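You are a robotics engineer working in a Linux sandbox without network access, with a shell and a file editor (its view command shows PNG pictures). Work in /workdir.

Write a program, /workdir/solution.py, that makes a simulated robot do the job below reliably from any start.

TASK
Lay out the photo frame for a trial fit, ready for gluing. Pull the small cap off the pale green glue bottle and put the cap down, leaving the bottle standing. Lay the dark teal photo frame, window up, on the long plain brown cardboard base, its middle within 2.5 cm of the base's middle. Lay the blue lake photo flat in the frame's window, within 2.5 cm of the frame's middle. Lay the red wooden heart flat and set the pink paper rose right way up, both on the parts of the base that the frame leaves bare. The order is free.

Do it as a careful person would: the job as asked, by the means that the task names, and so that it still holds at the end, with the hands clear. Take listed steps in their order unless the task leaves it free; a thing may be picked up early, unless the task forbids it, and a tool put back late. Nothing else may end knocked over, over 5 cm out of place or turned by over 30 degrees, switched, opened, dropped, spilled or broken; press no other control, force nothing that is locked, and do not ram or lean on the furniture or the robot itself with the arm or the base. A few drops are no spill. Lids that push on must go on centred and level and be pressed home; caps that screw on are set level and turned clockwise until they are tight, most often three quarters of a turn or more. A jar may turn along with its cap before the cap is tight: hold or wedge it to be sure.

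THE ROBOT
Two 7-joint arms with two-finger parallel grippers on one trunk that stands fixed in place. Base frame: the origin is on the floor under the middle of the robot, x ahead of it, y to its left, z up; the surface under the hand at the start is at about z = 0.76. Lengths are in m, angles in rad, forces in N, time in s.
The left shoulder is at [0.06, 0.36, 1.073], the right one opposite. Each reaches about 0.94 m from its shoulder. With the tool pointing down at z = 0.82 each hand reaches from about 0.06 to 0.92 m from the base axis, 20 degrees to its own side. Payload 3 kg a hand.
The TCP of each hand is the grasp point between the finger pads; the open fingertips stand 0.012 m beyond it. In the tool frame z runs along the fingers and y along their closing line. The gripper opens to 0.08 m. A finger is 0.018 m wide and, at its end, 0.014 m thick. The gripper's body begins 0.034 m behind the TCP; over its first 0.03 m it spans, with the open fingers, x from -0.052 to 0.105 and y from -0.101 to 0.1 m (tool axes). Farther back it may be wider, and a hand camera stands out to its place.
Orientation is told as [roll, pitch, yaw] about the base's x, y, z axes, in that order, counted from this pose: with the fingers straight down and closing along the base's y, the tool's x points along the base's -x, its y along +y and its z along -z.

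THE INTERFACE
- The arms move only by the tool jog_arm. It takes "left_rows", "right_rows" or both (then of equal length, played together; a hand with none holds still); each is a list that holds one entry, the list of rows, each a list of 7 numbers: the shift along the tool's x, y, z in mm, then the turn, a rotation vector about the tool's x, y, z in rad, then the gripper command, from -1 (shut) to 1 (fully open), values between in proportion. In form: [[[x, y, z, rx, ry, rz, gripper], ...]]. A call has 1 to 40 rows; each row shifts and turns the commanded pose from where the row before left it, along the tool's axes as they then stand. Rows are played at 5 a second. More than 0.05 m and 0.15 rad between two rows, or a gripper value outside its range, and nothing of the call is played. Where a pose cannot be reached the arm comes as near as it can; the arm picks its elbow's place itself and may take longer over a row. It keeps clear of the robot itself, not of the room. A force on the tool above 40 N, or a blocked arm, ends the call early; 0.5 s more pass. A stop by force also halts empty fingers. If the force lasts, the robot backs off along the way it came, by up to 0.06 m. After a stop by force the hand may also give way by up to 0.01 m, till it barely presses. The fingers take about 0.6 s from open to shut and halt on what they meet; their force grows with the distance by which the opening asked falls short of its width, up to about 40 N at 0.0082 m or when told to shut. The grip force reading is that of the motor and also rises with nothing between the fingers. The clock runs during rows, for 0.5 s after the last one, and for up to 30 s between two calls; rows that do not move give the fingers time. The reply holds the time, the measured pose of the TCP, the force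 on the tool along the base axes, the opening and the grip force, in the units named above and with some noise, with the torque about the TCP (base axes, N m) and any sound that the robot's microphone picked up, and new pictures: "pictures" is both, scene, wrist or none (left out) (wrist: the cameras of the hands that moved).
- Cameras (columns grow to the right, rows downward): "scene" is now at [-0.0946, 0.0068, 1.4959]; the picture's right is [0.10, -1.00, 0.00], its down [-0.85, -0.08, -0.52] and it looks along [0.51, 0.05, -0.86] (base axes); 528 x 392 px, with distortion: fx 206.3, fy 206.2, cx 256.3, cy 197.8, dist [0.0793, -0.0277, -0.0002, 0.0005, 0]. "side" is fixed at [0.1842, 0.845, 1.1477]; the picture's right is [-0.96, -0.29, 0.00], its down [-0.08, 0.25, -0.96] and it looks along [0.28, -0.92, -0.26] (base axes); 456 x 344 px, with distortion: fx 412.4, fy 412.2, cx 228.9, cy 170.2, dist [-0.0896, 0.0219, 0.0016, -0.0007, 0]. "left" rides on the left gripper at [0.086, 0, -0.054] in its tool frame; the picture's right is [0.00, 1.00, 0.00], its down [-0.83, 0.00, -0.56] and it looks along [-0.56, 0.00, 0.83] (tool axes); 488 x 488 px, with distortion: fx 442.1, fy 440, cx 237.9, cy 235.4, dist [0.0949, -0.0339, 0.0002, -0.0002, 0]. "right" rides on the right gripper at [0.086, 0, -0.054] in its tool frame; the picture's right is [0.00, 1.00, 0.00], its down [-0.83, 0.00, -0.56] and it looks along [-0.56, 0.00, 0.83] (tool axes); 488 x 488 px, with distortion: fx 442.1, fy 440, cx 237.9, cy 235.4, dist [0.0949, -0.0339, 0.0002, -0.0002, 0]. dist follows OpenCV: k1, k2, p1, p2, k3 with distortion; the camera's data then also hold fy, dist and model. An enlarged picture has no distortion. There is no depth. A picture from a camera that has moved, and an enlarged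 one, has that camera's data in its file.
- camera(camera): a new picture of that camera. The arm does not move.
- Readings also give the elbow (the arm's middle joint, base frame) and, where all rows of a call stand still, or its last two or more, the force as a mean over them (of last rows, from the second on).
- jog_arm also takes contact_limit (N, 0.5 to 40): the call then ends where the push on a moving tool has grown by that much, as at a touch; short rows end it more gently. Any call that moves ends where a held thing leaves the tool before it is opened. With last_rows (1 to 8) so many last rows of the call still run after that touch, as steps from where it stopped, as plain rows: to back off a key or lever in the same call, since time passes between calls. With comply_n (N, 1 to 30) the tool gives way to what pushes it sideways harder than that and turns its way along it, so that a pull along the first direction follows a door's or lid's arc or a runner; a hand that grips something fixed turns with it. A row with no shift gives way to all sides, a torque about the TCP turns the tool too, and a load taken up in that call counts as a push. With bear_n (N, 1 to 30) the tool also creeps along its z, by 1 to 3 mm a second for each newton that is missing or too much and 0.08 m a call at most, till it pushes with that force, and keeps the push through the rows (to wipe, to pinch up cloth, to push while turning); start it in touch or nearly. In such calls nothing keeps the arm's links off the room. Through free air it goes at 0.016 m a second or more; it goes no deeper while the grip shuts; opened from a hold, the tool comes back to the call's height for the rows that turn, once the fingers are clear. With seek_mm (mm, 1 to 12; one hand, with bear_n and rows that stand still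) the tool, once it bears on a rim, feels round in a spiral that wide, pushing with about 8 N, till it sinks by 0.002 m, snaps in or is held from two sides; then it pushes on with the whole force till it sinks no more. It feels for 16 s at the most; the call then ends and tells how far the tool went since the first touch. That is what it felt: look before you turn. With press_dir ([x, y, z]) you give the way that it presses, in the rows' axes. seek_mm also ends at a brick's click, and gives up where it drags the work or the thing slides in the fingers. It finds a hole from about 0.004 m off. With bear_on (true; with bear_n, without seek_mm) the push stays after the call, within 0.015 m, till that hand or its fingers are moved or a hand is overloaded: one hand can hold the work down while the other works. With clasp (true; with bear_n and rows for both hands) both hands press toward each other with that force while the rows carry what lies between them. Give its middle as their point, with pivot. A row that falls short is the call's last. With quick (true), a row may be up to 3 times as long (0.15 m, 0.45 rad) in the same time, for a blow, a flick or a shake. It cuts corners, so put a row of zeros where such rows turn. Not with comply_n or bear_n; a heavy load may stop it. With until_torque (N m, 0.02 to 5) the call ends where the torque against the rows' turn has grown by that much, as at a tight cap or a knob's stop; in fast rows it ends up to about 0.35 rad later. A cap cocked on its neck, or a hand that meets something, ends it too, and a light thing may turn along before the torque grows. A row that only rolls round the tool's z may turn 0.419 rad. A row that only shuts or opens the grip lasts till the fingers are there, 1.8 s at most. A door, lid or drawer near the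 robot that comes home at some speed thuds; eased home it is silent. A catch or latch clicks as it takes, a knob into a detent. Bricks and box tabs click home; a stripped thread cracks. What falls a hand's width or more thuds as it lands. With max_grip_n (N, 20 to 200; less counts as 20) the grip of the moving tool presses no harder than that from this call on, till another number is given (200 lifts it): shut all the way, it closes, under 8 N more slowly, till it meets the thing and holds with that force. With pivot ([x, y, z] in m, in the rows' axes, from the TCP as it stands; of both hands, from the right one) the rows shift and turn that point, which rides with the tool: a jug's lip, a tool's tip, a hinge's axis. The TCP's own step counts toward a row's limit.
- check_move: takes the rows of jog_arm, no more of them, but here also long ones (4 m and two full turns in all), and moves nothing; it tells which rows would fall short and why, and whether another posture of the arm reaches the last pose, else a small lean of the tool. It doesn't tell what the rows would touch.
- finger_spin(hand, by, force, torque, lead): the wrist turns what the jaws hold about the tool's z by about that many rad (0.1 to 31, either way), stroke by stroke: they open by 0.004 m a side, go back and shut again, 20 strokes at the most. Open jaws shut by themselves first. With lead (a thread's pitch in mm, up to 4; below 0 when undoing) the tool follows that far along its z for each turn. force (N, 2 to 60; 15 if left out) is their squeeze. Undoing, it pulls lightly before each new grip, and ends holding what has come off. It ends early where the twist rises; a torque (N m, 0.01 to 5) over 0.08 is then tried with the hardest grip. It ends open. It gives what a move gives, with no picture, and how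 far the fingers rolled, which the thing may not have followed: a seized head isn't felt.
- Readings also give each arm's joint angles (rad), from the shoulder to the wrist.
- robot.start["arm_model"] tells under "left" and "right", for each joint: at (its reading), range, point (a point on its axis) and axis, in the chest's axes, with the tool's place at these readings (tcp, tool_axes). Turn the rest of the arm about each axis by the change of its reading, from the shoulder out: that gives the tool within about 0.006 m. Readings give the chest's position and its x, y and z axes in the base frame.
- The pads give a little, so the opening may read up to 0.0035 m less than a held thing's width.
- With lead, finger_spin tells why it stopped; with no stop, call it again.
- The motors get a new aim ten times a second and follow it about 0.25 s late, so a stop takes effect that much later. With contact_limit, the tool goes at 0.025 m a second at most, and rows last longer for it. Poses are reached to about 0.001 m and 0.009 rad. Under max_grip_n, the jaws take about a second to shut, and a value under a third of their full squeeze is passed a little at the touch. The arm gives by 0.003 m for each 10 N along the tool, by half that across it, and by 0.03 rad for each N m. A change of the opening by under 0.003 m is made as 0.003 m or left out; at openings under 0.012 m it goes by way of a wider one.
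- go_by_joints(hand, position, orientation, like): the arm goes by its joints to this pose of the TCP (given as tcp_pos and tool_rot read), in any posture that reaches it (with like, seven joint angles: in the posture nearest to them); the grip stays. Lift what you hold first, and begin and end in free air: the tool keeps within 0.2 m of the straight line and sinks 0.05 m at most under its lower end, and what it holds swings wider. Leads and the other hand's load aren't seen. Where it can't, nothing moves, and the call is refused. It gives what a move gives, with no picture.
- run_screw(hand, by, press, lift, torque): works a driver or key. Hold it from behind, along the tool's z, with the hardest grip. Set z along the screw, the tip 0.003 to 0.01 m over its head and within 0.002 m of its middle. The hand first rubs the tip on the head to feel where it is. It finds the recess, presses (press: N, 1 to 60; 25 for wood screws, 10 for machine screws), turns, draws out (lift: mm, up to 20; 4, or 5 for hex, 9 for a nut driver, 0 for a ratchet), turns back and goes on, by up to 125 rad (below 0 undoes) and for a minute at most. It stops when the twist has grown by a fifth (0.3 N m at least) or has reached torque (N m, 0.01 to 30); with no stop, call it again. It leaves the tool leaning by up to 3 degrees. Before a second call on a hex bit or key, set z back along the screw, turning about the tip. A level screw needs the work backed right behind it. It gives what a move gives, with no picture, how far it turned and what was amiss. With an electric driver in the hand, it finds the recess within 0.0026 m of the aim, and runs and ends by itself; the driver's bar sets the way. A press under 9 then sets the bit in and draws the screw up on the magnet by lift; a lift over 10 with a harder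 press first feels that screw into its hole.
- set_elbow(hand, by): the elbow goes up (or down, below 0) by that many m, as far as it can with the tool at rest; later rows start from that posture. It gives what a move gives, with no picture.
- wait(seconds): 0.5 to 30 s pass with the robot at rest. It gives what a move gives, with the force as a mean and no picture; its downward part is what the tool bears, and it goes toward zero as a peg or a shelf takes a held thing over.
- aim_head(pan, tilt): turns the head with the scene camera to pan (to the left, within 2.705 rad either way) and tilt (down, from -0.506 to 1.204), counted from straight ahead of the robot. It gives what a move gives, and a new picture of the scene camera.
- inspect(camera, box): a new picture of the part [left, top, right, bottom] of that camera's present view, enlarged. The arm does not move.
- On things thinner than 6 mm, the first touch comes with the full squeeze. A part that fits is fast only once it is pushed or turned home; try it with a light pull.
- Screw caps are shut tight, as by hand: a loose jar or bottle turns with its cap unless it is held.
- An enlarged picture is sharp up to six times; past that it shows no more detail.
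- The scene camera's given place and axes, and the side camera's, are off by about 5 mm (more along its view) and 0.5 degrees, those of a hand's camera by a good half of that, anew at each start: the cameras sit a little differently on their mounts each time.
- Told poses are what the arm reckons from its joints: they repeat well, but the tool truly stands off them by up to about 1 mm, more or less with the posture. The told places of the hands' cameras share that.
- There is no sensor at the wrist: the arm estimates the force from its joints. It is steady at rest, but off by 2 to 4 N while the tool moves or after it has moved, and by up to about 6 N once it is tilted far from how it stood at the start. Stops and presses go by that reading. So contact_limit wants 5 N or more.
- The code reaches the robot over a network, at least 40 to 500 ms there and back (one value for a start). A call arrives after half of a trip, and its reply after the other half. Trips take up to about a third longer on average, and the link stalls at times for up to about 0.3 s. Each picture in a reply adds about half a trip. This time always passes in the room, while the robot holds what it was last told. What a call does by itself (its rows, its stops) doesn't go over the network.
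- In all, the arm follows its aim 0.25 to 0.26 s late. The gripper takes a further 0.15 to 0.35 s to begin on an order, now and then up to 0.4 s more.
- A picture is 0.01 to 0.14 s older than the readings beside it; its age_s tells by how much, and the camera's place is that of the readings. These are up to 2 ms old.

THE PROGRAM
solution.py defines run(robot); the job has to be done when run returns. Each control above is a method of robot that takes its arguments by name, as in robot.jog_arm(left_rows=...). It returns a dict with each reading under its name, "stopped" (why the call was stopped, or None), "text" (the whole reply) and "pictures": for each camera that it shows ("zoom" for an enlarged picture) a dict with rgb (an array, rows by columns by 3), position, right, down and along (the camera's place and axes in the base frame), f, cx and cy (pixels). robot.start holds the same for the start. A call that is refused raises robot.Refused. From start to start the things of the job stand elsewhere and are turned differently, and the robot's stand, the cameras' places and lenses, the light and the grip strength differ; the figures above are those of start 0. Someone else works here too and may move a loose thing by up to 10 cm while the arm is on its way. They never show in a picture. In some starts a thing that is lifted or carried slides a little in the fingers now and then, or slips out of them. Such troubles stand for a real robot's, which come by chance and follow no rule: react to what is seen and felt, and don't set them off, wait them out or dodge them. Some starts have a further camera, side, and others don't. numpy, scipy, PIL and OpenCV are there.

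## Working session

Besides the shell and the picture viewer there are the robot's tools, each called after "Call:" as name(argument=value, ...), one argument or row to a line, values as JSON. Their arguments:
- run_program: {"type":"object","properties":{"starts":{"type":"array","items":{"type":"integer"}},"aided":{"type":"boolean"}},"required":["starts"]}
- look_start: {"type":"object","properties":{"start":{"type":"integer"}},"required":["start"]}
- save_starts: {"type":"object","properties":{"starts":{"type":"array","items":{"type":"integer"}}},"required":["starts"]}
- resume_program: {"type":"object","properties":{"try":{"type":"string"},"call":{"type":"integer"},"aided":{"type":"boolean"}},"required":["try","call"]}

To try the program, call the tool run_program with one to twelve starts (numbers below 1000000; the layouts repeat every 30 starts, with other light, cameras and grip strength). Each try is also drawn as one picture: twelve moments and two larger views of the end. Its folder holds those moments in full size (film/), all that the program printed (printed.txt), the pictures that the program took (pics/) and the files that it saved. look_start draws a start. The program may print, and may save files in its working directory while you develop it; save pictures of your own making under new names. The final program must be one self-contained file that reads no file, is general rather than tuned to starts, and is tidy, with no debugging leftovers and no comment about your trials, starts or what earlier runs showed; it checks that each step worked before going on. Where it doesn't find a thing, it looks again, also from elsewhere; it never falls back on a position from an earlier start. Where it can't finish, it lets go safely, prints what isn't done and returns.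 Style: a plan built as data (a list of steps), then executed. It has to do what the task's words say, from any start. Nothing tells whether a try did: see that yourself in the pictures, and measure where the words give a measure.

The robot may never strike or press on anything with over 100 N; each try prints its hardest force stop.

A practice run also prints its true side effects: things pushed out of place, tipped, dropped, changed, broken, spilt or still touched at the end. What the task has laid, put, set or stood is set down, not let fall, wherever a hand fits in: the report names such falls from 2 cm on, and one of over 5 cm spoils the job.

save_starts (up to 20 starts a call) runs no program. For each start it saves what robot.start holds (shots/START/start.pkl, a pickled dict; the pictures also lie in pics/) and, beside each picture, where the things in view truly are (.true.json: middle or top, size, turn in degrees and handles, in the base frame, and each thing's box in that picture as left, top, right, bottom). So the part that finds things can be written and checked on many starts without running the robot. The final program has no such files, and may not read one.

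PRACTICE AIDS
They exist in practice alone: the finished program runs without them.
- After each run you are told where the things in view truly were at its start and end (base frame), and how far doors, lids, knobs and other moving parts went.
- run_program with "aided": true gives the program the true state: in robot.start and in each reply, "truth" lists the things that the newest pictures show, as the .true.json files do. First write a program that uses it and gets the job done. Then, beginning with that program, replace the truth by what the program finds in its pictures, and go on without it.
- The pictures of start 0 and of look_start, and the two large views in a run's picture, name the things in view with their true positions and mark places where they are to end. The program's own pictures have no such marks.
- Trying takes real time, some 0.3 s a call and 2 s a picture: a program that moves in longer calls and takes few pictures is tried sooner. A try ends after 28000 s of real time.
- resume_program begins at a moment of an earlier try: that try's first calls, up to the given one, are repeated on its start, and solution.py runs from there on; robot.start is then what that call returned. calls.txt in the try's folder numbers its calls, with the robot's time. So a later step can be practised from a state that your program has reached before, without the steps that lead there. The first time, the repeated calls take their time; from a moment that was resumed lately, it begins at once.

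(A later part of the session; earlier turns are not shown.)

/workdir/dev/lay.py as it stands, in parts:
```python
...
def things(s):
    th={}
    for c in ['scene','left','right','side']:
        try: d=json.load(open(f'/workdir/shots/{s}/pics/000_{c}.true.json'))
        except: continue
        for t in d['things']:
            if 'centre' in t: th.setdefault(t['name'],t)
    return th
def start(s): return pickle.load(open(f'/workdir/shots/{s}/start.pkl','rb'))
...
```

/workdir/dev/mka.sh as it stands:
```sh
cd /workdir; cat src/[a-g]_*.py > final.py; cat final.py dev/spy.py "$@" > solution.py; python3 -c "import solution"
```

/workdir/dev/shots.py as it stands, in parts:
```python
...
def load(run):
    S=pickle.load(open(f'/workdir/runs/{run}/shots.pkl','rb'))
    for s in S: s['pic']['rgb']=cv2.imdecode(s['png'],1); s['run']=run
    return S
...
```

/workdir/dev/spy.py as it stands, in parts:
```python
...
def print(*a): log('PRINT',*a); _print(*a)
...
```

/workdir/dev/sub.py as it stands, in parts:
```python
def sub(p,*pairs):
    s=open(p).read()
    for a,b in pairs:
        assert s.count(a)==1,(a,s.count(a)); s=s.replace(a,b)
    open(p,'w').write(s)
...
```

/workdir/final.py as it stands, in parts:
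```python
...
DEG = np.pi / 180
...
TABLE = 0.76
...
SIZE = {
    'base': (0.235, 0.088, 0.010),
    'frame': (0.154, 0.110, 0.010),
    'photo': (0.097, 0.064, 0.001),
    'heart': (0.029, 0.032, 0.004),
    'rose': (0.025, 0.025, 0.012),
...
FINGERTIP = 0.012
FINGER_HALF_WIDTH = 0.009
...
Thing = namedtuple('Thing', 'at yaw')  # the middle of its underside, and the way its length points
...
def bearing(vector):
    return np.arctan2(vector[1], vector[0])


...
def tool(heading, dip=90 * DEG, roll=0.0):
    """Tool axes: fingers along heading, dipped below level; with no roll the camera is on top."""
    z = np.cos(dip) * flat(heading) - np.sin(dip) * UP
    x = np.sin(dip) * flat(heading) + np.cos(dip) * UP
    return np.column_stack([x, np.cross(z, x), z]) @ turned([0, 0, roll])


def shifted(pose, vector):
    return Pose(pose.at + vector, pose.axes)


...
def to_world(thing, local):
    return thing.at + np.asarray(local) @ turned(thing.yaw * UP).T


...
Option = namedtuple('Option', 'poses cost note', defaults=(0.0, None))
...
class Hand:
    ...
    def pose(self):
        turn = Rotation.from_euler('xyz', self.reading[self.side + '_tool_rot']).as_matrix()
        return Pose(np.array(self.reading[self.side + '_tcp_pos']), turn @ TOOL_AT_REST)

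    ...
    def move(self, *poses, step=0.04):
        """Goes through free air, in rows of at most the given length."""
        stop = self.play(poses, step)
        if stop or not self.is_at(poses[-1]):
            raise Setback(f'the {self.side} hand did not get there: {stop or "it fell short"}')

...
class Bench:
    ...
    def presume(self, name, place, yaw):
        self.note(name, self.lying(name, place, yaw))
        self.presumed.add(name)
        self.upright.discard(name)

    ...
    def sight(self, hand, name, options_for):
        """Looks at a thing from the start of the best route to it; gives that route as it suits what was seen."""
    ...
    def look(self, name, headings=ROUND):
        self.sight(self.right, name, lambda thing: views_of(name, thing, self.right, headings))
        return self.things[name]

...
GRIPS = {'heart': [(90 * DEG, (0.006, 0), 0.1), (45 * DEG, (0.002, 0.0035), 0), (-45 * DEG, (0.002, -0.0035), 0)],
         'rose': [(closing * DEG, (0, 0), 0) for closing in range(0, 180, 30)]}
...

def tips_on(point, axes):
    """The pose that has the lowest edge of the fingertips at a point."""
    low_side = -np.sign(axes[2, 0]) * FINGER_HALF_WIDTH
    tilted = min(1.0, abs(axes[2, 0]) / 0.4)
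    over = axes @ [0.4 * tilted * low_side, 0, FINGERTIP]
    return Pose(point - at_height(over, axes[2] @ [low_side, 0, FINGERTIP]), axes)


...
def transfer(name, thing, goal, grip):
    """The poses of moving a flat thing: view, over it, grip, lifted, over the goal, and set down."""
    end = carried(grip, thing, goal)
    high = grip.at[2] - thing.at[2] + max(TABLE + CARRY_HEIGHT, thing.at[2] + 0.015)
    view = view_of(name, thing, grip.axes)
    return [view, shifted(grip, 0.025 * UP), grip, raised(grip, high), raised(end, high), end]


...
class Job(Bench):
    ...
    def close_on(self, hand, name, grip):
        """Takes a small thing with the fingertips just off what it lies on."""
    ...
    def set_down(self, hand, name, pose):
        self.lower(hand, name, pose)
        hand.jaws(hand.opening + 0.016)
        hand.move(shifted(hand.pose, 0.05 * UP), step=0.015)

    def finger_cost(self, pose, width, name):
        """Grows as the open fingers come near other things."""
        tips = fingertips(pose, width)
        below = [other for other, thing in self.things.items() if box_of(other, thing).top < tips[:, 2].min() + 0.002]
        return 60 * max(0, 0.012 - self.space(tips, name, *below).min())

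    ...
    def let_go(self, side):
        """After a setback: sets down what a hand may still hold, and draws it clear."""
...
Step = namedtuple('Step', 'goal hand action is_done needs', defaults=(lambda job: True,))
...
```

```bash
cd /workdir; cat dev/mock.py | head -120; cat dev/mk2.sh; cat dev/sub.py
```

```text
"""Kinematic stand-in for the robot: only for checking routes offline."""
import sys,time,io,contextlib,importlib.util,numpy as np
sys.path.insert(0,'/workdir/dev'); import lay
spec=importlib.util.spec_from_file_location('S',sys.argv[1]); S=importlib.util.module_from_spec(spec); spec.loader.exec_module(S)
from scipy.spatial.transform import Rotation as Rot
DEG=S.DEG
class Mock:
    Refused=RuntimeError
    def __init__(m,s,jit=0):
        st=lay.start(s%30); th=lay.things(s%30); rng=np.random.default_rng(s)
        m.T={k:S.Thing(S.at_height(th[n]['centre'],0.76),(th[n].get('yaw',-83)+90)*DEG) for k,n in S.NAMES.items() if k!='cap'}
        m.edge=m.T['photo'].at[0]-0.38
        if s>=30:
            k=['base','heart','rose','frame','bottle'][(s//30-1)%5]
            for _ in range(200):
                t=S.Thing(m.T[k].at+rng.uniform(0.04,0.1)*S.flat(rng.uniform(0,7)),m.T[k].yaw+rng.uniform(-.5,.5))
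                P=S.to_world(t,S.lattice(np.linspace(-.5,.5,7),np.linspace(-.5,.5,5),[0])*S.SIZE[k])*[1,1,0]
                if P[:,0].min()>m.edge+0.01 and all(S.box_gap(S.box_of(o,m.T[o]),P).min()>0.015 for o in m.T if o!=k) and t.at[0]<0.92: m.T[k]=t; break
        m.arm={h:S.Arm(st['arm_model'][h],np.array(st['chest position'])) for h in('left','right')}
        m.q={h:np.array(st[h+'_joint angles']) for h in m.arm}; m.op={h:0.08 for h in m.arm}; m.held={h:None for h in m.arm}
        m.t=0; m.calls=0; m.pic=st['pictures']; m.swings=0; m.minlim=9; m.npic=0
        m.start={**st,**m.rep()}
    def pose(m,h):
        a,R=m.arm[h].forward(m.q[h][None])[:2]; return S.Pose(a[0],R[0])
    def rep(m,stop=None):
        r={'t':round(m.t,1),'stopped':stop}
        for h in m.arm:
            p=m.pose(h); r[h+'_tcp_pos']=np.round(p.at,4).tolist(); r[h+'_tool_rot']=Rot.from_matrix(p.axes@S.TOOL_AT_REST).as_euler('xyz').tolist()
            r[h+'_joint angles']=m.q[h].tolist(); r[h+'_opening']=m.op[h]; r[h+'_contact_force']=[0,0,0]; r[h+'_grip_force']=20
        S.true_thing=lambda n: m.T.get(n)
        return r
    def support(m,p,skip=None):
        z=0.76
        for k in('base','frame'):
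            if k!=skip and S.box_gap(S.box_of(k,m.T[k]),p*[1,1,0])<0: z=max(z,m.T[k].at[2]+(0.01 if k=='base' else 0.004))
        return z
    def jog_arm(m,**a):
        h='left' if 'left_rows' in a else 'right'; rows=a[h+'_rows'][0]; p=m.pose(h); m.calls+=1; m.t+=0.8; stop=None
        assert len(rows)<=40
        for r in rows:
            assert np.linalg.norm(r[:3])<=50 and np.linalg.norm(r[3:6])<=0.15
            old=p; p=S.Pose(p.at+p.axes@r[:3]/1000,p.axes@S.turned(r[3:6])); m.t+=max(0.2,np.linalg.norm(r[:3])/25 if 'contact_limit' in a else 0)
            q=m.q[h][None]
            for _ in range(4): q,_m=m.arm[h].follow(q,S.Pose(p.at[None],p.axes[None]))
            m.q[h]=q[0]; m.minlim=min(m.minlim,np.minimum(q-m.arm[h].low,m.arm[h].high-q).min())
            k=m.held[h] or ('photo' if 'bear_n' in a else None)
            if k:
                d=p.axes@old.axes.T; m.T[k]=S.Thing(p.at+d@(m.T[k].at-old.at),m.T[k].yaw+Rot.from_matrix(d).as_rotvec()[2])
            w=(r[6]+1)*0.04
            if w<1e-6 and not m.held[h]:
                k=min(m.T,key=lambda k:np.linalg.norm(m.T[k].at+[0,0,0.06*(k=='bottle')]-p.at)-{'frame':.04,'photo':.04,'base':-1}.get(k,0))
                if k=='bottle' and h=='right': k='cap'; m.T[k]=S.Thing(m.T['bottle'].at+[0,0,.109],0)
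                m.held[h]=k; m.op[h]={'cap':.0126,'bottle':.038,'heart':.027,'rose':.024,'frame':.0187,'photo':.0017}[k]; m.t+=2
            elif w>1e-6:
                k=m.held[h]; m.op[h]=w; m.held[h]=None
                if k=='photo': m.T[k]=S.Thing(m.T['frame'].at+[0,0,.004],m.T['frame'].yaw)
                elif k: m.T[k]=m.T[k]._replace(at=S.at_height(m.T[k].at,m.support(m.T[k].at,k)))
            if 'contact_limit' in a:
                k=m.held[h]; low=m.T[k].at if k else min(S.fingertips(p,m.op[h]),key=lambda v:v[2])
                if low[2]<m.support(m.T[k].at if k else p.at,k)-0.0001 and p.at[0]>m.edge: stop='force'; break
        return m.rep(stop)
    def go_by_joints(m,hand,position,orientation,like):
        m.t+=1.5+np.abs(m.q[hand]-like).max(); m.q[hand]=np.array(like); m.calls+=1; m.swings+=1; return m.rep()
    def camera(m,camera): m.calls+=1; m.npic+=1; return {**m.rep(),'pictures':m.pic}
    def aim_head(m,**a): return m.camera('scene')
    def inspect(m,**a): return m.camera('scene')
class FakeView:
    eye=np.array([0,0,1.]); score=1
    def balance(s,e): return s
    def table_edge(s,*a): return M.edge+0.002
    def sample(s,l,p,o): return np.ones(np.shape(p)[:-1])
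S.hand_view=lambda p: FakeView()
def f_see(self,view,name):
    t=M.T[name]; old=self.things.get(name)
    if old and name not in S.PATCH: t=t._replace(yaw=old.yaw+S.wrap(t.yaw-old.yaw,np.pi))
    self.things[name]=t; self.presumed.discard(name); return True
def f_survey(self,ruled_out=()):
    self.park(self.right); self.bottle_held or self.park(self.left)
    if self.chart is None: self.edge=M.edge
    self.chart=FakeView()
    for n in S.SURVEYED: self.things.setdefault(n,M.T[n])
S._see=f_see; S.Bench.survey=f_survey; S.PLAN[0]=S.PLAN[0]._replace(action=f_survey)
S.lies_within=lambda v,r,p: S.apart(r.at,p.at)<0.012; S.refine=lambda v,n,t: t; S.nozzle_shows=lambda v,b: 'cap' in M.T
S.RIGHTING={k:(lambda v,t: None,*r[1:]) for k,r in S.RIGHTING.items()}; S.held_collar=lambda p: np.ones(3,bool)
S.window_outline=lambda v,f: S.Outline(f,np.ones(4),1.0,0)
class Quiet(S.Spy):
    def __getattr__(s,k):
        def call(**a):
            rep=getattr(s.r,k)(**a)
            if k in('jog_arm','go_by_joints'):
                h=a.get('hand') or ('left' if 'left_rows' in a else 'right'); print(' ',k,h,rep['t'],rep[h+'_tcp_pos'],np.round(rep[h+'_joint angles'],2),rep['stopped'] or '')
            return rep
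        return call
S.Spy=Quiet; S.log=print; S.print=print
import os; os.chdir('/tmp')
for s in eval(sys.argv[2]):
    M=m=Mock(s); t0=time.time(); f=io.StringIO()
    with contextlib.redirect_stdout(f): S.run(m)
    out=f.getvalue(); step=''; bad=[]
    for l in out.splitlines():
        if l.startswith('STEP'): step=l
        if l.startswith(('Trying','Not done','Traceback','PRESS')): bad.append(l)
    if len(sys.argv)>3: print(out)
    print(s,f'sim {m.t:.0f}s calls {m.calls} pics {m.npic} swings {m.swings} lim {m.minlim:.2f} cpu {time.time()-t0:.0f}s',bad or '',flush=True)
cd /workdir/dev; (OMP_NUM_THREADS=1 python3 mock.py ${3:-../solution.py} "range($1,$2,2)" > /tmp/a.txt &  OMP_NUM_THREADS=1 python3 mock.py ${3:-../solution.py} "range($1+1,$2,2)" > /tmp/b.txt; wait); sort -n /tmp/a.txt /tmp/b.txt > /tmp/c.txt
grep '\[' /tmp/c.txt | cut -c1-260; awk '{s+=$3; c+=$5; w+=$9; n++; if($11<0.02)l++} END{print n,"runs: sim",s/n,"calls",c/n,"swings",w/n,"at limit",l}' /tmp/c.txt
def sub(p,*pairs):
    s=open(p).read()
    for a,b in pairs:
        assert s.count(a)==1,(a,s.count(a)); s=s.replace(a,b)
    open(p,'w').write(s)
def between(p,a,b,new):
    s=open(p).read(); i=s.index(a); j=s.index(b,i) if b else len(s); open(p,'w').write(s[:i]+new+s[j:])
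```

```bash
cd /workdir; ls shots | wc -l; python3 - <<'E'
import json,glob,numpy as np
for s in range(30):
    T={}
    for f in glob.glob(f'shots/{s}/**/*.true.json',recursive=True):
        d=json.load(open(f)); d=d.get('things',d) if isinstance(d,dict) else d
        for t in d:
            if 'centre' in t: T[t['name']]=t
    import pickle
    st=pickle.load(open(f'shots/{s}/start.pkl','rb'))
    sh=np.array([0.06,-0.36])
    def r(n): 
        return np.linalg.norm(np.array(T[n]['centre'][:2])-sh) if n in T else np.nan
    b=T['cardboard base']; y=np.radians(b['yaw']+85); e=[np.linalg.norm(np.array(b['centre'][:2])+k*0.086*np.array([np.cos(y),np.sin(y)])-sh) for k in(-1,1)]
    print(s,f"heart {r('wooden heart'):.3f} rose {r('rolled paper rose'):.3f} frame {r('photo frame'):.3f} base {r('cardboard base'):.3f} ends {e[0]:.3f} {e[1]:.3f}", T.get('wooden heart',{}).get('centre'))
E
```

```text
40
0 heart 0.533 rose 0.280 frame 0.569 base 0.513 ends 0.592 0.436 [0.588, -0.29, 0.762]
1 heart 0.618 rose 0.352 frame 0.443 base 0.449 ends 0.480 0.433 [0.678, -0.354, 0.762]
2 heart 0.766 rose 0.490 frame 0.546 base 0.607 ends 0.626 0.600 [0.817, -0.244, 0.762]
3 heart 0.785 rose 0.544 frame 0.555 base 0.577 ends 0.562 0.605 [0.841, -0.278, 0.762]
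4 heart 0.815 rose 0.461 frame 0.681 base 0.647 ends 0.627 0.677 [0.872, -0.288, 0.762]
5 heart 0.771 rose 0.483 frame 0.548 base 0.660 ends 0.574 0.746 [0.831, -0.379, 0.762]
6 heart 0.800 rose 0.538 frame 0.563 base 0.636 ends 0.615 0.669 [0.853, -0.257, 0.762]
7 heart 0.744 rose 0.451 frame 0.551 base 0.650 ends 0.736 0.564 [0.804, -0.369, 0.762]
8 heart 0.686 rose 0.446 frame 0.613 base 0.542 ends 0.473 0.616 [0.744, -0.303, 0.762]
9 heart 0.723 rose 0.457 frame 0.653 base 0.588 ends 0.565 0.622 [0.775, -0.251, 0.762]
10 heart 0.687 rose 0.524 frame 0.513 base 0.577 ends 0.562 0.605 [0.743, -0.282, 0.762]
11 heart 0.749 rose 0.423 frame 0.541 base 0.540 ends 0.515 0.576 [0.799, -0.239, 0.762]
12 heart 0.712 rose 0.355 frame 0.606 base 0.577 ends 0.562 0.605 [0.769, -0.423, 0.762]
13 heart 0.701 rose 0.402 frame 0.520 base 0.516 ends 0.583 0.455 [0.747, -0.222, 0.762]
14 heart 0.634 rose 0.385 frame 0.536 base 0.566 ends 0.642 0.493 [0.69, -0.288, 0.762]
15 heart 0.799 rose 0.487 frame 0.650 base 0.636 ends 0.615 0.669 [0.851, -0.245, 0.762]
16 heart 0.730 rose 0.457 frame 0.504 base 0.588 ends 0.565 0.622 [0.79, -0.375, 0.762]
17 heart 0.744 rose 0.419 frame 0.671 base 0.643 ends 0.729 0.558 [0.804, -0.368, 0.762]
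18 heart 0.808 rose 0.483 frame 0.518 base 0.627 ends 0.612 0.653 [0.868, -0.371, 0.762]
19 heart 0.681 rose 0.434 frame 0.457 base 0.588 ends 0.565 0.622 [0.738, -0.297, 0.762]
20 heart 0.764 rose 0.449 frame 0.693 base 0.650 ends 0.622 0.688 [0.815, -0.246, 0.762]
21 heart 0.749 rose 0.443 frame 0.707 base 0.665 ends 0.739 0.595 [0.806, -0.292, 0.762]
22 heart 0.839 rose 0.548 frame 0.608 base 0.670 ends 0.710 0.638 [0.897, -0.309, 0.762]
23 heart 0.611 rose 0.341 frame 0.405 base 0.487 ends 0.442 0.542 [0.647, -0.19, 0.762]
24 heart 0.609 rose 0.333 frame 0.375 base 0.564 ends 0.647 0.483 [0.667, -0.411, 0.762]
25 heart 0.650 rose 0.368 frame 0.626 base 0.540 ends 0.515 0.576 [0.7, -0.246, 0.762]
26 heart 0.602 rose 0.421 frame 0.572 base 0.510 ends 0.593 0.429 [0.658, -0.289, 0.762]
27 heart 0.780 rose 0.495 frame 0.643 base 0.657 ends 0.669 0.657 [0.839, -0.314, 0.762]
28 heart 0.727 rose 0.480 frame 0.656 base 0.602 ends 0.573 0.643 [0.769, -0.197, 0.762]
29 heart 0.583 rose 0.365 frame 0.544 base 0.487 ends 0.442 0.542 [0.629, -0.232, 0.762]
```

```bash
cd /workdir; cp final.py final_before_heart.py; cat > /tmp/ed.py <<'E'
import sys; sys.path.insert(0,'/workdir/dev')
from sub import *
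sub('src/f_work.py',
('''def tips_on(point, axes):
    """The pose that has the lowest edge of the fingertips at a point."""
    low_side = -np.sign(axes[2, 0]) * FINGER_HALF_WIDTH
    tilted = min(1.0, abs(axes[2, 0]) / 0.4)
    over = axes @ [0.4 * tilted * low_side, 0, FINGERTIP]
''','''def tips_on(point, axes, toward_edge=0.4):
    """The pose that has the fingertips on a point; of leaning ones, a part that far toward their low edge."""
    low_side = -np.sign(axes[2, 0]) * FINGER_HALF_WIDTH
    tilted = min(1.0, abs(axes[2, 0]) / 0.4)
    over = axes @ [toward_edge * tilted * low_side, 0, FINGERTIP]
'''))
E
python3 /tmp/ed.py
cat > dev/exp_heart.py <<'E'


# ======== experiment: repeated grips of the heart with a leaning tool
def heart_grips(job):
    hand=job.right; width=SIZE['heart'][1]+0.018; rng=np.random.default_rng(int(1e4*job.things['frame'].at[0]))
    job.look('base'); job.look('heart'); home=job.things['heart'].at.copy()
    res={}
    for k in range(18):
        edge=(0.4,0.7,0.95)[k%3]; lean=(24,36)[k//3%2]; want=k//6
        def options(thing):
            found=[]
            for (gi,(closing,offset,cost)),side,spin in product(enumerate(GRIPS['heart']),(-1,1),(-25*DEG,0,25*DEG)):
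                heading=thing.yaw+closing+side*np.pi/2
                outward=np.sign(np.cos(heading-bearing(thing.at-hand.arm.shoulder)))
                axes=tool(heading,(90-outward*lean)*DEG)
                grip=tips_on(to_world(thing,[*offset,0.001]),axes,edge)
                poses=transfer('heart',thing,Thing(home,thing.yaw+spin),grip)
                found.append(Option(poses,0.5*(gi!=want)+0.2*(spin==0)+sum(job.finger_cost(p,width,'heart') for p in (grip,poses[-1])),gi))
            return found
        try:
            job.poor_views=[]
            r=job.sight(hand,'heart',options); _,above,grip,lifted,over,end=r.poses
            hand.asked=width; hand.move(above,step=0.015)
            try:
                job.close_on(hand,'heart',grip); z=hand.pose.at[2]; op=hand.opening
                hand.move(lifted,shifted(lifted,[-0.05,0,0.02]),over,step=0.015); job.set_down(hand,'heart',end)
            finally: job.presume('heart',hand.pose.at,0.0)
            print('GRIP',k,edge,lean,r.note,'ok',round(1000*(z-grip.at[2]),1),op)
        except Setback as e:
            print('GRIP',k,edge,lean,'FAIL',str(e)[:60],round(1000*(hand.pose.at[2]-TABLE),1)); job.let_go('right')
    job.reviewed=True
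PLAN=PLAN[:2]+[Step('grips','right',heart_grips,lambda job: job.reviewed)]
TRIES=1
E
sh dev/mka.sh dev/exp_heart.py
```

```text
(no output)
```

Call:
run_program(
  starts=[2,5,18],
)

```text
start 2: the program ran to its end; ended at 545 s after 232 calls; force stops 0; side effects: none; picture: runs/038_start2/film.png
truly, at the start (base frame, m): glue bottle middle [0.859, 0.038, 0.824], turned -29.0 degrees; photo frame middle [0.469, 0.002, 0.765], turned -90.0 degrees; cardboard base top [0.644, -0.196, 0.77], turned -172.0 degrees; lake photo middle [0.75, -0.01, 0.761], its own corners [[0.698, 0.016, 0.76], [0.706, -0.048, 0.76], [0.802, -0.036, 0.76], [0.794, 0.027, 0.76]], 100% lying open; wooden heart middle [0.817, -0.244, 0.762], turned -131.0 degrees; cardboard base middle [0.644, -0.194, 0.765], turned -168.0 degrees; rolled paper rose middle [0.549, -0.397, 0.766], turned 6.0 degrees; glue bottle cap middle [0.859, 0.038, 0.88], turned -29.0 degrees; green paper sheet middle [0.8, -0.518, 0.762], its own corners [[0.691, -0.373, 0.761], [0.699, -0.668, 0.77], [0.909, -0.662, 0.774], [0.901, -0.367, 0.761]], 100% lying open; cardboard dress cut-out middle [0.805, 0.285, 0.762], turned -85.0 degrees
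truly, at the end (base frame, m): glue bottle middle [0.859, 0.038, 0.824], turned -29.0 degrees; photo frame middle [0.469, 0.002, 0.765], turned -90.0 degrees; cardboard base top [0.644, -0.196, 0.77], turned -172.0 degrees; lake photo middle [0.75, -0.01, 0.761], its own corners [[0.698, 0.016, 0.76], [0.706, -0.048, 0.76], [0.802, -0.036, 0.76], [0.794, 0.027, 0.76]], 100% lying open; wooden heart middle [0.818, -0.245, 0.762], turned 169.0 degrees; cardboard base middle [0.644, -0.194, 0.765], turned -168.0 degrees; masking tape roll middle [0.93, -0.2, 0.769], turned -90.0 degrees; green paper sheet middle [0.8, -0.518, 0.762], its own corners [[0.691, -0.373, 0.761], [0.699, -0.668, 0.77], [0.909, -0.662, 0.774], [0.901, -0.367, 0.761]], 100% lying open; glue bottle cap middle [0.859, 0.038, 0.88], turned -29.0 degrees; ruler middle [0.965, -0.55, 0.761], turned -91.0 degrees; printer cord middle [1.169, -0.164, 0.765]; printer print key middle [1.133, -0.041, 0.791], slid to -0.0 (shut 0.0, open 0.002); glue gun stand middle [1.08, -0.549, 0.786], turned to 0.2 degrees (shut 0.0, open 95.0); printer plug middle [1.23, -0.215, 0.824], turned -90.0 degrees; glue gun plug middle [1.23, -0.315, 0.824], turned -90.0 degrees; printer power key middle [1.133, 0.021, 0.791], slid to -0.0 (shut 0.0, open 0.002)
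truly, parts that move: printer print key slides from 0 (shut) to 2 (open) mm: -0 at the start, -0 to -0 on the way, -0 at the end; glue gun stand turns from 0 (shut) to 95 (open) degrees: 0.2 at the start, 0.2 to 0.2 on the way, 0.2 at the end; printer power key slides from 0 (shut) to 2 (open) mm: -0 at the start, -0 to -0 on the way, -0 at the end; glue gun trigger slides from 0 (shut) to 11 (open) mm: -0 at the start, -0 to -0 on the way, -0 at the end
GRIP 0 0.4 24 0 ok -0.4 0.0307
GRIP 1 0.7 24 0 ok -0.2 0.0307
GRIP 2 0.95 24 2 ok 0.4 0.0268
GRIP 3 0.4 36 FAIL the heart is not in the fingers (opening 0.0000 m) 16.3
GRIP 4 0.7 36 2 ok 0.0 0.0268
GRIP 5 0.95 36 FAIL the heart is not in the fingers (opening 0.0000 m) 16.4
GRIP 6 0.4 24 FAIL the heart is not in the fingers (opening 0.0000 m) 15.4
GRIP 7 0.7 24 1 ok -0.1 0.027
GRIP 8 0.95 24 2 ok -0.4 0.0268
GRIP 9 0.4 36 FAIL the heart is not in the fingers (opening 0.0000 m) 16.1
GRIP 10 0.7 36 2 ok 0.0 0.0268
GRIP 11 0.95 36 2 ok 0.2 0.0265
GRIP 12 0.4 24 FAIL the heart is not in the fingers (opening 0.0000 m) 19.0
GRIP 13 0.7 24 1 ok -0.4 0.027
GRIP 14 0.95 24 2 ok -0.4 0.0268
GRIP 15 0.4 36 FAIL the heart is not in the fingers (opening 0.0000 m) 16.1
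GRIP 16 0.7 36 1 ok 0.3 0.0268
GRIP 17 0.95 36 1 ok -0.2 0.0268
Not done: pull the cap off and put it down; lay the frame on the base; lay the photo in the window; lay the heart on the base; set the rose right way up on the base; take the right hand clear; see that the cap stands.

start 5: the program ran to its end; ended at 501 s after 256 calls; force stops 0; side effects: none; picture: runs/038_start5/film.png
truly, at the start (base frame, m): glue bottle middle [0.687, 0.16, 0.824], turned 105.0 degrees; photo frame middle [0.513, -0.051, 0.765], turned -90.0 degrees; cardboard base top [0.71, -0.234, 0.77], turned -75.0 degrees; lake photo middle [0.8, -0.06, 0.761], its own corners [[0.748, -0.034, 0.76], [0.756, -0.098, 0.76], [0.852, -0.086, 0.76], [0.844, -0.022, 0.76]], 100% lying open; wooden heart middle [0.831, -0.379, 0.762], turned -63.0 degrees; cardboard base middle [0.708, -0.234, 0.765], turned -71.0 degrees; rolled paper rose middle [0.538, -0.293, 0.766], turned 153.0 degrees; glue bottle cap middle [0.687, 0.16, 0.88], turned 105.0 degrees; cardboard dress cut-out middle [0.855, 0.235, 0.762], turned -85.0 degrees
truly, at the end (base frame, m): glue bottle middle [0.687, 0.16, 0.824], turned 105.0 degrees; photo frame middle [0.513, -0.051, 0.765], turned -90.0 degrees; cardboard base top [0.71, -0.234, 0.77], turned -75.0 degrees; lake photo middle [0.8, -0.06, 0.761], its own corners [[0.748, -0.034, 0.76], [0.756, -0.098, 0.76], [0.852, -0.086, 0.76], [0.844, -0.022, 0.76]], 100% lying open; wooden heart middle [0.832, -0.381, 0.762], turned 50.0 degrees; cardboard base middle [0.708, -0.234, 0.765], turned -71.0 degrees; rolled paper rose middle [0.538, -0.293, 0.766], turned 153.0 degrees; masking tape roll middle [0.98, -0.25, 0.769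], turned -90.0 degrees; green paper sheet middle [0.85, -0.568, 0.762], its own corners [[0.741, -0.423, 0.761], [0.749, -0.718, 0.77], [0.959, -0.711, 0.774], [0.951, -0.417, 0.761]], 100% lying open; ruler middle [1.015, -0.6, 0.761], turned -91.0 degrees
truly, parts that move: printer print key slides from 0 (shut) to 2 (open) mm: -0 at the start, -0 to -0 on the way, -0 at the end; printer power key slides from 0 (shut) to 2 (open) mm: -0 at the start, -0 to -0 on the way, -0 at the end; glue gun trigger slides from 0 (shut) to 11 (open) mm: -0 at the start, -0 to -0 on the way, -0 at the end
GRIP 0 0.4 24 0 ok -0.2 0.0306
GRIP 1 0.7 24 FAIL the fingers caught on something at the heart 19.1
GRIP 2 0.95 24 FAIL the heart is not in the fingers (opening 0.0000 m) 15.2
GRIP 3 0.4 36 FAIL the heart is not in the fingers (opening 0.0000 m) 16.2
GRIP 4 0.7 36 0 ok 0.8 0.0307
GRIP 5 0.95 36 0 ok 0.5 0.0307
GRIP 6 0.4 24 2 ok -0.4 0.0265
GRIP 7 0.7 24 2 ok 0.1 0.0269
GRIP 8 0.95 24 0 ok 0.4 0.0305
GRIP 9 0.4 36 FAIL the heart is not in the fingers (opening 0.0000 m) 16.7
GRIP 10 0.7 36 0 ok 0.6 0.0306
GRIP 11 0.95 36 0 ok 0.7 0.0306
GRIP 12 0.4 24 FAIL the right hand did not get there: stopped in row 3 (right ha 44.2
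GRIP 13 0.7 24 1 ok -0.2 0.0271
GRIP 14 0.95 24 1 ok 0.2 0.0268
GRIP 15 0.4 36 FAIL the heart is not in the fingers (opening 0.0000 m) 15.9
GRIP 16 0.7 36 1 ok -0.3 0.0269
GRIP 17 0.95 36 FAIL the right hand did not get there: stopped in row 2 (right ha 41.7
Not done: pull the cap off and put it down; lay the frame on the base; lay the photo in the window; lay the heart on the base; set the rose right way up on the base; take the right hand clear; see that the cap stands.

start 18: the program ran to its end; ended at 551 s after 236 calls; force stops 0; side effects: none; picture: runs/038_start18/film.png
truly, at the start (base frame, m): glue bottle middle [0.751, -0.002, 0.824], turned 105.0 degrees; photo frame middle [0.526, -0.134, 0.765], turned -90.0 degrees; cardboard base top [0.68, -0.26, 0.77], turned -4.0 degrees; lake photo middle [0.8, -0.11, 0.761], its own corners [[0.748, -0.084, 0.76], [0.756, -0.148, 0.76], [0.852, -0.136, 0.76], [0.844, -0.072, 0.76]], 100% lying open; wooden heart middle [0.868, -0.371, 0.762], turned -108.0 degrees; cardboard base middle [0.679, -0.262, 0.765], turned 0.0 degrees; rolled paper rose middle [0.533, -0.46, 0.766], turned -85.0 degrees; glue bottle cap middle [0.751, -0.002, 0.88], turned 105.0 degrees; cardboard dress cut-out middle [0.855, 0.185, 0.762], turned -85.0 degrees; cardboard strut middle [0.9, 0.26, 0.762], turned -102.0 degrees; poppies photo middle [0.775, 0.41, 0.762], its own corners [[0.732, 0.449, 0.76], [0.722, 0.386, 0.76], [0.818, 0.371, 0.76], [0.828, 0.434, 0.76]], 100% lying open; marked backing board middle [0.91, 0.385, 0.762], turned -4.0 degrees
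truly, at the end (base frame, m): glue bottle middle [0.751, -0.002, 0.824], turned 105.0 degrees; photo frame middle [0.526, -0.134, 0.765], turned -90.0 degrees; cardboard base top [0.68, -0.26, 0.77], turned -4.0 degrees; lake photo middle [0.8, -0.11, 0.761], its own corners [[0.748, -0.084, 0.76], [0.756, -0.148, 0.76], [0.852, -0.136, 0.76], [0.844, -0.072, 0.76]], 100% lying open; wooden heart middle [0.869, -0.373, 0.762], turned -29.0 degrees; cardboard base middle [0.679, -0.262, 0.765], turned 0.0 degrees; rolled paper rose middle [0.533, -0.46, 0.766], turned -85.0 degrees; masking tape roll middle [0.98, -0.3, 0.769], turned -90.0 degrees; green paper sheet middle [0.85, -0.618, 0.762], its own corners [[0.741, -0.473, 0.761], [0.749, -0.768, 0.77], [0.959, -0.761, 0.774], [0.951, -0.467, 0.761]], 100% lying open; ruler middle [1.015, -0.65, 0.761], turned -91.0 degrees; printer cord middle [1.219, -0.264, 0.765]; glue gun stand middle [1.13, -0.649, 0.786], turned to 0.2 degrees (shut 0.0, open 95.0); printer print key middle [1.183, -0.141, 0.791], slid to -0.0 (shut 0.0, open 0.002); glue bottle cap middle [0.751, -0.002, 0.88], turned 105.0 degrees; glue gun plug middle [1.28, -0.415, 0.824], turned -90.0 degrees; printer plug middle [1.28, -0.315, 0.824], turned -90.0 degrees
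truly, parts that move: glue gun stand turns from 0 (shut) to 95 (open) degrees: 0.2 at the start, 0.2 to 0.2 on the way, 0.2 at the end; printer print key slides from 0 (shut) to 2 (open) mm: -0 at the start, -0 to -0 on the way, -0 at the end; printer power key slides from 0 (shut) to 2 (open) mm: -0 at the start, -0 to -0 on the way, -0 at the end
GRIP 0 0.4 24 FAIL the right hand did not get there: stopped in row 11 (right h 47.3
GRIP 1 0.7 24 2 ok -0.9 0.0272
GRIP 2 0.95 24 2 ok -0.9 0.0269
GRIP 3 0.4 36 0 ok -1.0 0.0307
GRIP 4 0.7 36 2 ok -0.9 0.0269
GRIP 5 0.95 36 0 ok -0.7 0.0307
GRIP 6 0.4 24 0 ok -0.9 0.0307
GRIP 7 0.7 24 1 ok -0.7 0.0269
GRIP 8 0.95 24 2 ok -0.3 0.0269
GRIP 9 0.4 36 FAIL the heart is not in the fingers (opening 0.0000 m) 15.3
GRIP 10 0.7 36 FAIL the heart is not in the fingers (opening 0.0000 m) 14.7
GRIP 11 0.95 36 1 ok -0.9 0.0269
GRIP 12 0.4 24 FAIL the heart is not in the fingers (opening 0.0000 m) 14.5
GRIP 13 0.7 24 FAIL no clear way for the right arm 209.7
GRIP 14 0.95 24 FAIL no clear way for the right arm 237.2
GRIP 15 0.4 36 FAIL the heart is not in the fingers (opening 0.0000 m) 15.5
GRIP 16 0.7 36 1 ok -0.8 0.0272
GRIP 17 0.95 36 0 ok 0.2 0.0307
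Not done: pull the cap off and put it down; lay the frame on the base; lay the photo in the window; lay the heart on the base; set the rose right way up on the base; take the right hand clear; see that the cap stands.
```

```bash
cd /workdir; grep -B9 -E "GRIP (1|2|17) " runs/038_start5/log.txt | cut -c1-170; echo; grep -B7 -E "GRIP (10|12|13|14) " runs/038_start18/log.txt | cut -c1-170; grep trued runs/038_start*/log.txt
```

```text
  31 t=54.1 jog r n=2 p=[0.8, -0.4121, 0.8423] F=[1.5, -0.1, -3.2] op=0.08 
 see 32 heart 0.90 [ 0.8357 -0.3799  0.76  ] 66.0 
  33 t=55.7 jog r n=3 p=[0.8135, -0.4268, 0.8429] F=[0.2, -0.4, 0.1] op=0.08 
 see 34 heart 0.61 [ 0.8327 -0.3868  0.76  ] 72.0 
  35 t=57.6 jog r n=5 p=[0.8349, -0.3806, 0.8001] F=[1.1, -0.1, 0.5] op=0.05 
  36 t=58.4 jog r n=1 p=[0.8355, -0.3801, 0.7921] F=[-0.2, 0.3, -0.8] op=0.05 
  37 t=63.5 jog r n=25 p=[0.8357, -0.3809, 0.775] F=[0.4, -0.3, -1.1] op=0.05 stopped in row 22 (right hand): the force on the tool changed by as much as was asked; the c
  38 t=64.3 jog r n=1 p=[0.835, -0.3797, 0.7756] F=[0.6, 0.0, -1.3] op=0.05 
  39 t=65.9 jog r n=4 p=[0.8354, -0.3808, 0.7791] F=[-0.4, 0.1, 1.9] op=0.0 stopped in row 1 (right hand): the held thing left the tool; the commanded pose is now the mea
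PRINT GRIP 1 0.7 24 FAIL the fingers caught on something at the heart 19.1
--
  41 t=68.9 jog r n=2 p=[0.8351, -0.3808, 0.7783] F=[1.3, 0.0, 0.4] op=0.02 
  42 t=72.3 jog r n=14 p=[0.8311, -0.3914, 0.9692] F=[0.5, -1.4, -0.1] op=0.02 
  43 t=73.8 jog r n=4 p=[0.7983, -0.4176, 0.8426] F=[0.8, -0.3, 0.2] op=0.08 
 see 44 heart 0.89 [ 0.8393 -0.3754  0.76  ] 57.0 
  45 t=76.0 jog r n=6 p=[0.844, -0.3684, 0.8006] F=[-0.7, 0.9, -0.7] op=0.05 
  46 t=76.8 jog r n=1 p=[0.8444, -0.3682, 0.7925] F=[0.8, -0.2, -0.5] op=0.05 
  47 t=81.6 jog r n=25 p=[0.8441, -0.368, 0.7752] F=[1.9, 0.3, -0.2] op=0.0499 stopped in row 21 (right hand): the force on the tool changed by as much as was asked; the 
  48 t=82.4 jog r n=1 p=[0.8442, -0.3681, 0.7753] F=[1.8, 0.4, -0.4] op=0.0499 
  49 t=85.0 jog r n=4 p=[0.844, -0.3681, 0.7752] F=[1.5, 0.1, -0.7] op=0.0 
PRINT GRIP 2 0.95 24 FAIL the heart is not in the fingers (opening 0.0000 m) 15.2
--
  245 t=480.6 go_ r n=0 p=[0.8324, -0.3329, 0.9702] F=[1.6, 0.2, -1.9] op=0.08 
  246 t=482.3 jog r n=5 p=[0.8323, -0.3326, 0.8473] F=[0.1, 0.3, -0.2] op=0.08 
 see 247 heart 0.87 [ 0.834  -0.3759  0.76  ] 135.0 
  248 t=484.3 jog r n=5 p=[0.8306, -0.3777, 0.8012] F=[-0.1, 0.3, -0.3] op=0.05 
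  249 t=485.1 jog r n=1 p=[0.8302, -0.3762, 0.7924] F=[1.5, 0.7, -1.1] op=0.05 
  250 t=490.0 jog r n=25 p=[0.8313, -0.376, 0.7755] F=[0.3, 0.1, -2.4] op=0.05 stopped in row 22 (right hand): the force on the tool changed by as much as was asked; the 
  251 t=490.8 jog r n=1 p=[0.8301, -0.3759, 0.7756] F=[1.2, -0.6, -2.3] op=0.05 
  252 t=493.2 jog r n=4 p=[0.8305, -0.3765, 0.7766] F=[1.3, 0.4, -1.3] op=0.0268 
  253 t=494.6 jog r n=10 p=[0.83, -0.3771, 0.8017] F=[1.3, 0.4, -1.0] op=0.0 stopped in row 2 (right hand): the held thing left the tool; the commanded pose is now the me
PRINT GRIP 17 0.95 36 FAIL the right hand did not get there: stopped in row 2 (right ha 41.7

  155 t=353.5 jog r n=8 p=[0.8446, -0.3851, 0.8479] F=[2.0, 2.2, -0.3] op=0.0797 
 see 156 heart 0.88 [ 0.8847 -0.3733  0.76  ] 243.0 
  157 t=356.1 jog r n=5 p=[0.8842, -0.3779, 0.8005] F=[2.9, 1.1, 0.8] op=0.0499 
  158 t=357.4 jog r n=1 p=[0.8852, -0.378, 0.7917] F=[3.1, 1.3, 0.5] op=0.0499 
  159 t=362.7 jog r n=24 p=[0.8852, -0.3774, 0.7747] F=[1.4, 1.9, 2.8] op=0.0496 stopped in row 22 (right hand): the force on the tool changed by as much as was asked; th
  160 t=363.8 jog r n=1 p=[0.8853, -0.3771, 0.7747] F=[3.5, 3.1, 1.3] op=0.0499 
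  161 t=366.9 jog r n=4 p=[0.8849, -0.3777, 0.7747] F=[4.5, 2.6, 1.3] op=0.0 
PRINT GRIP 10 0.7 36 FAIL the heart is not in the fingers (opening 0.0000 m) 14.7
--
  181 t=415.9 jog r n=18 p=[0.8334, -0.4124, 0.8434] F=[3.0, 1.8, -1.3] op=0.08 
 see 182 heart 0.89 [ 0.8702 -0.3727  0.76  ] 222.0 
  183 t=419.4 jog r n=5 p=[0.8644, -0.3786, 0.8005] F=[3.2, 2.2, 0.0] op=0.0499 
  184 t=420.5 jog r n=1 p=[0.8646, -0.3775, 0.7926] F=[2.3, 1.6, 1.2] op=0.0499 
  185 t=425.9 jog r n=25 p=[0.8652, -0.3782, 0.7745] F=[3.7, 0.6, 1.3] op=0.0499 stopped in row 23 (right hand): the force on the tool changed by as much as was asked; th
  186 t=427.0 jog r n=1 p=[0.8653, -0.3781, 0.7745] F=[3.6, 0.7, 1.1] op=0.0499 
  187 t=430.1 jog r n=4 p=[0.8641, -0.3778, 0.7745] F=[3.3, 0.3, 0.6] op=0.0 
PRINT GRIP 12 0.4 24 FAIL the heart is not in the fingers (opening 0.0000 m) 14.5
--
  189 t=433.7 jog r n=2 p=[0.8641, -0.3778, 0.7745] F=[3.4, 0.2, 0.6] op=0.0198 
  190 t=437.4 jog r n=14 p=[0.8553, -0.3852, 0.9711] F=[3.0, 2.0, 0.6] op=0.0198 
  191 t=439.6 jog r n=4 p=[0.8277, -0.4155, 0.8414] F=[1.8, 1.7, 1.0] op=0.0797 
 see 192 heart 0.85 [ 0.914  -0.3437  0.76  ] 315.0 
  193 t=442.6 jog r n=6 p=[0.8614, -0.343, 0.8431] F=[1.8, 1.2, -0.4] op=0.0797 
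 see 194 heart 0.84 [ 0.9147 -0.3478  0.76  ] 93.0 
  195 t=445.9 jog r n=4 p=[0.8614, -0.3427, 0.9697] F=[1.0, 0.8, 0.1] op=0.0797 
PRINT GRIP 13 0.7 24 FAIL no clear way for the right arm 209.7
  196 t=448.1 jog r n=4 p=[0.8492, -0.3427, 0.9972] F=[3.9, 2.1, -0.4] op=0.0797 
PRINT GRIP 14 0.95 24 FAIL no clear way for the right arm 237.2
runs/038_start18/log.txt: trued [0.2 2.1 2. ] [13.3  8.2  0. ]
runs/038_start2/log.txt: trued [1.5 0.9 2.2] [1.  3.6 0. ]
runs/038_start5/log.txt: trued [ 0.3 -3.3 -4.5] [14.5 -0.6  0. ]
```

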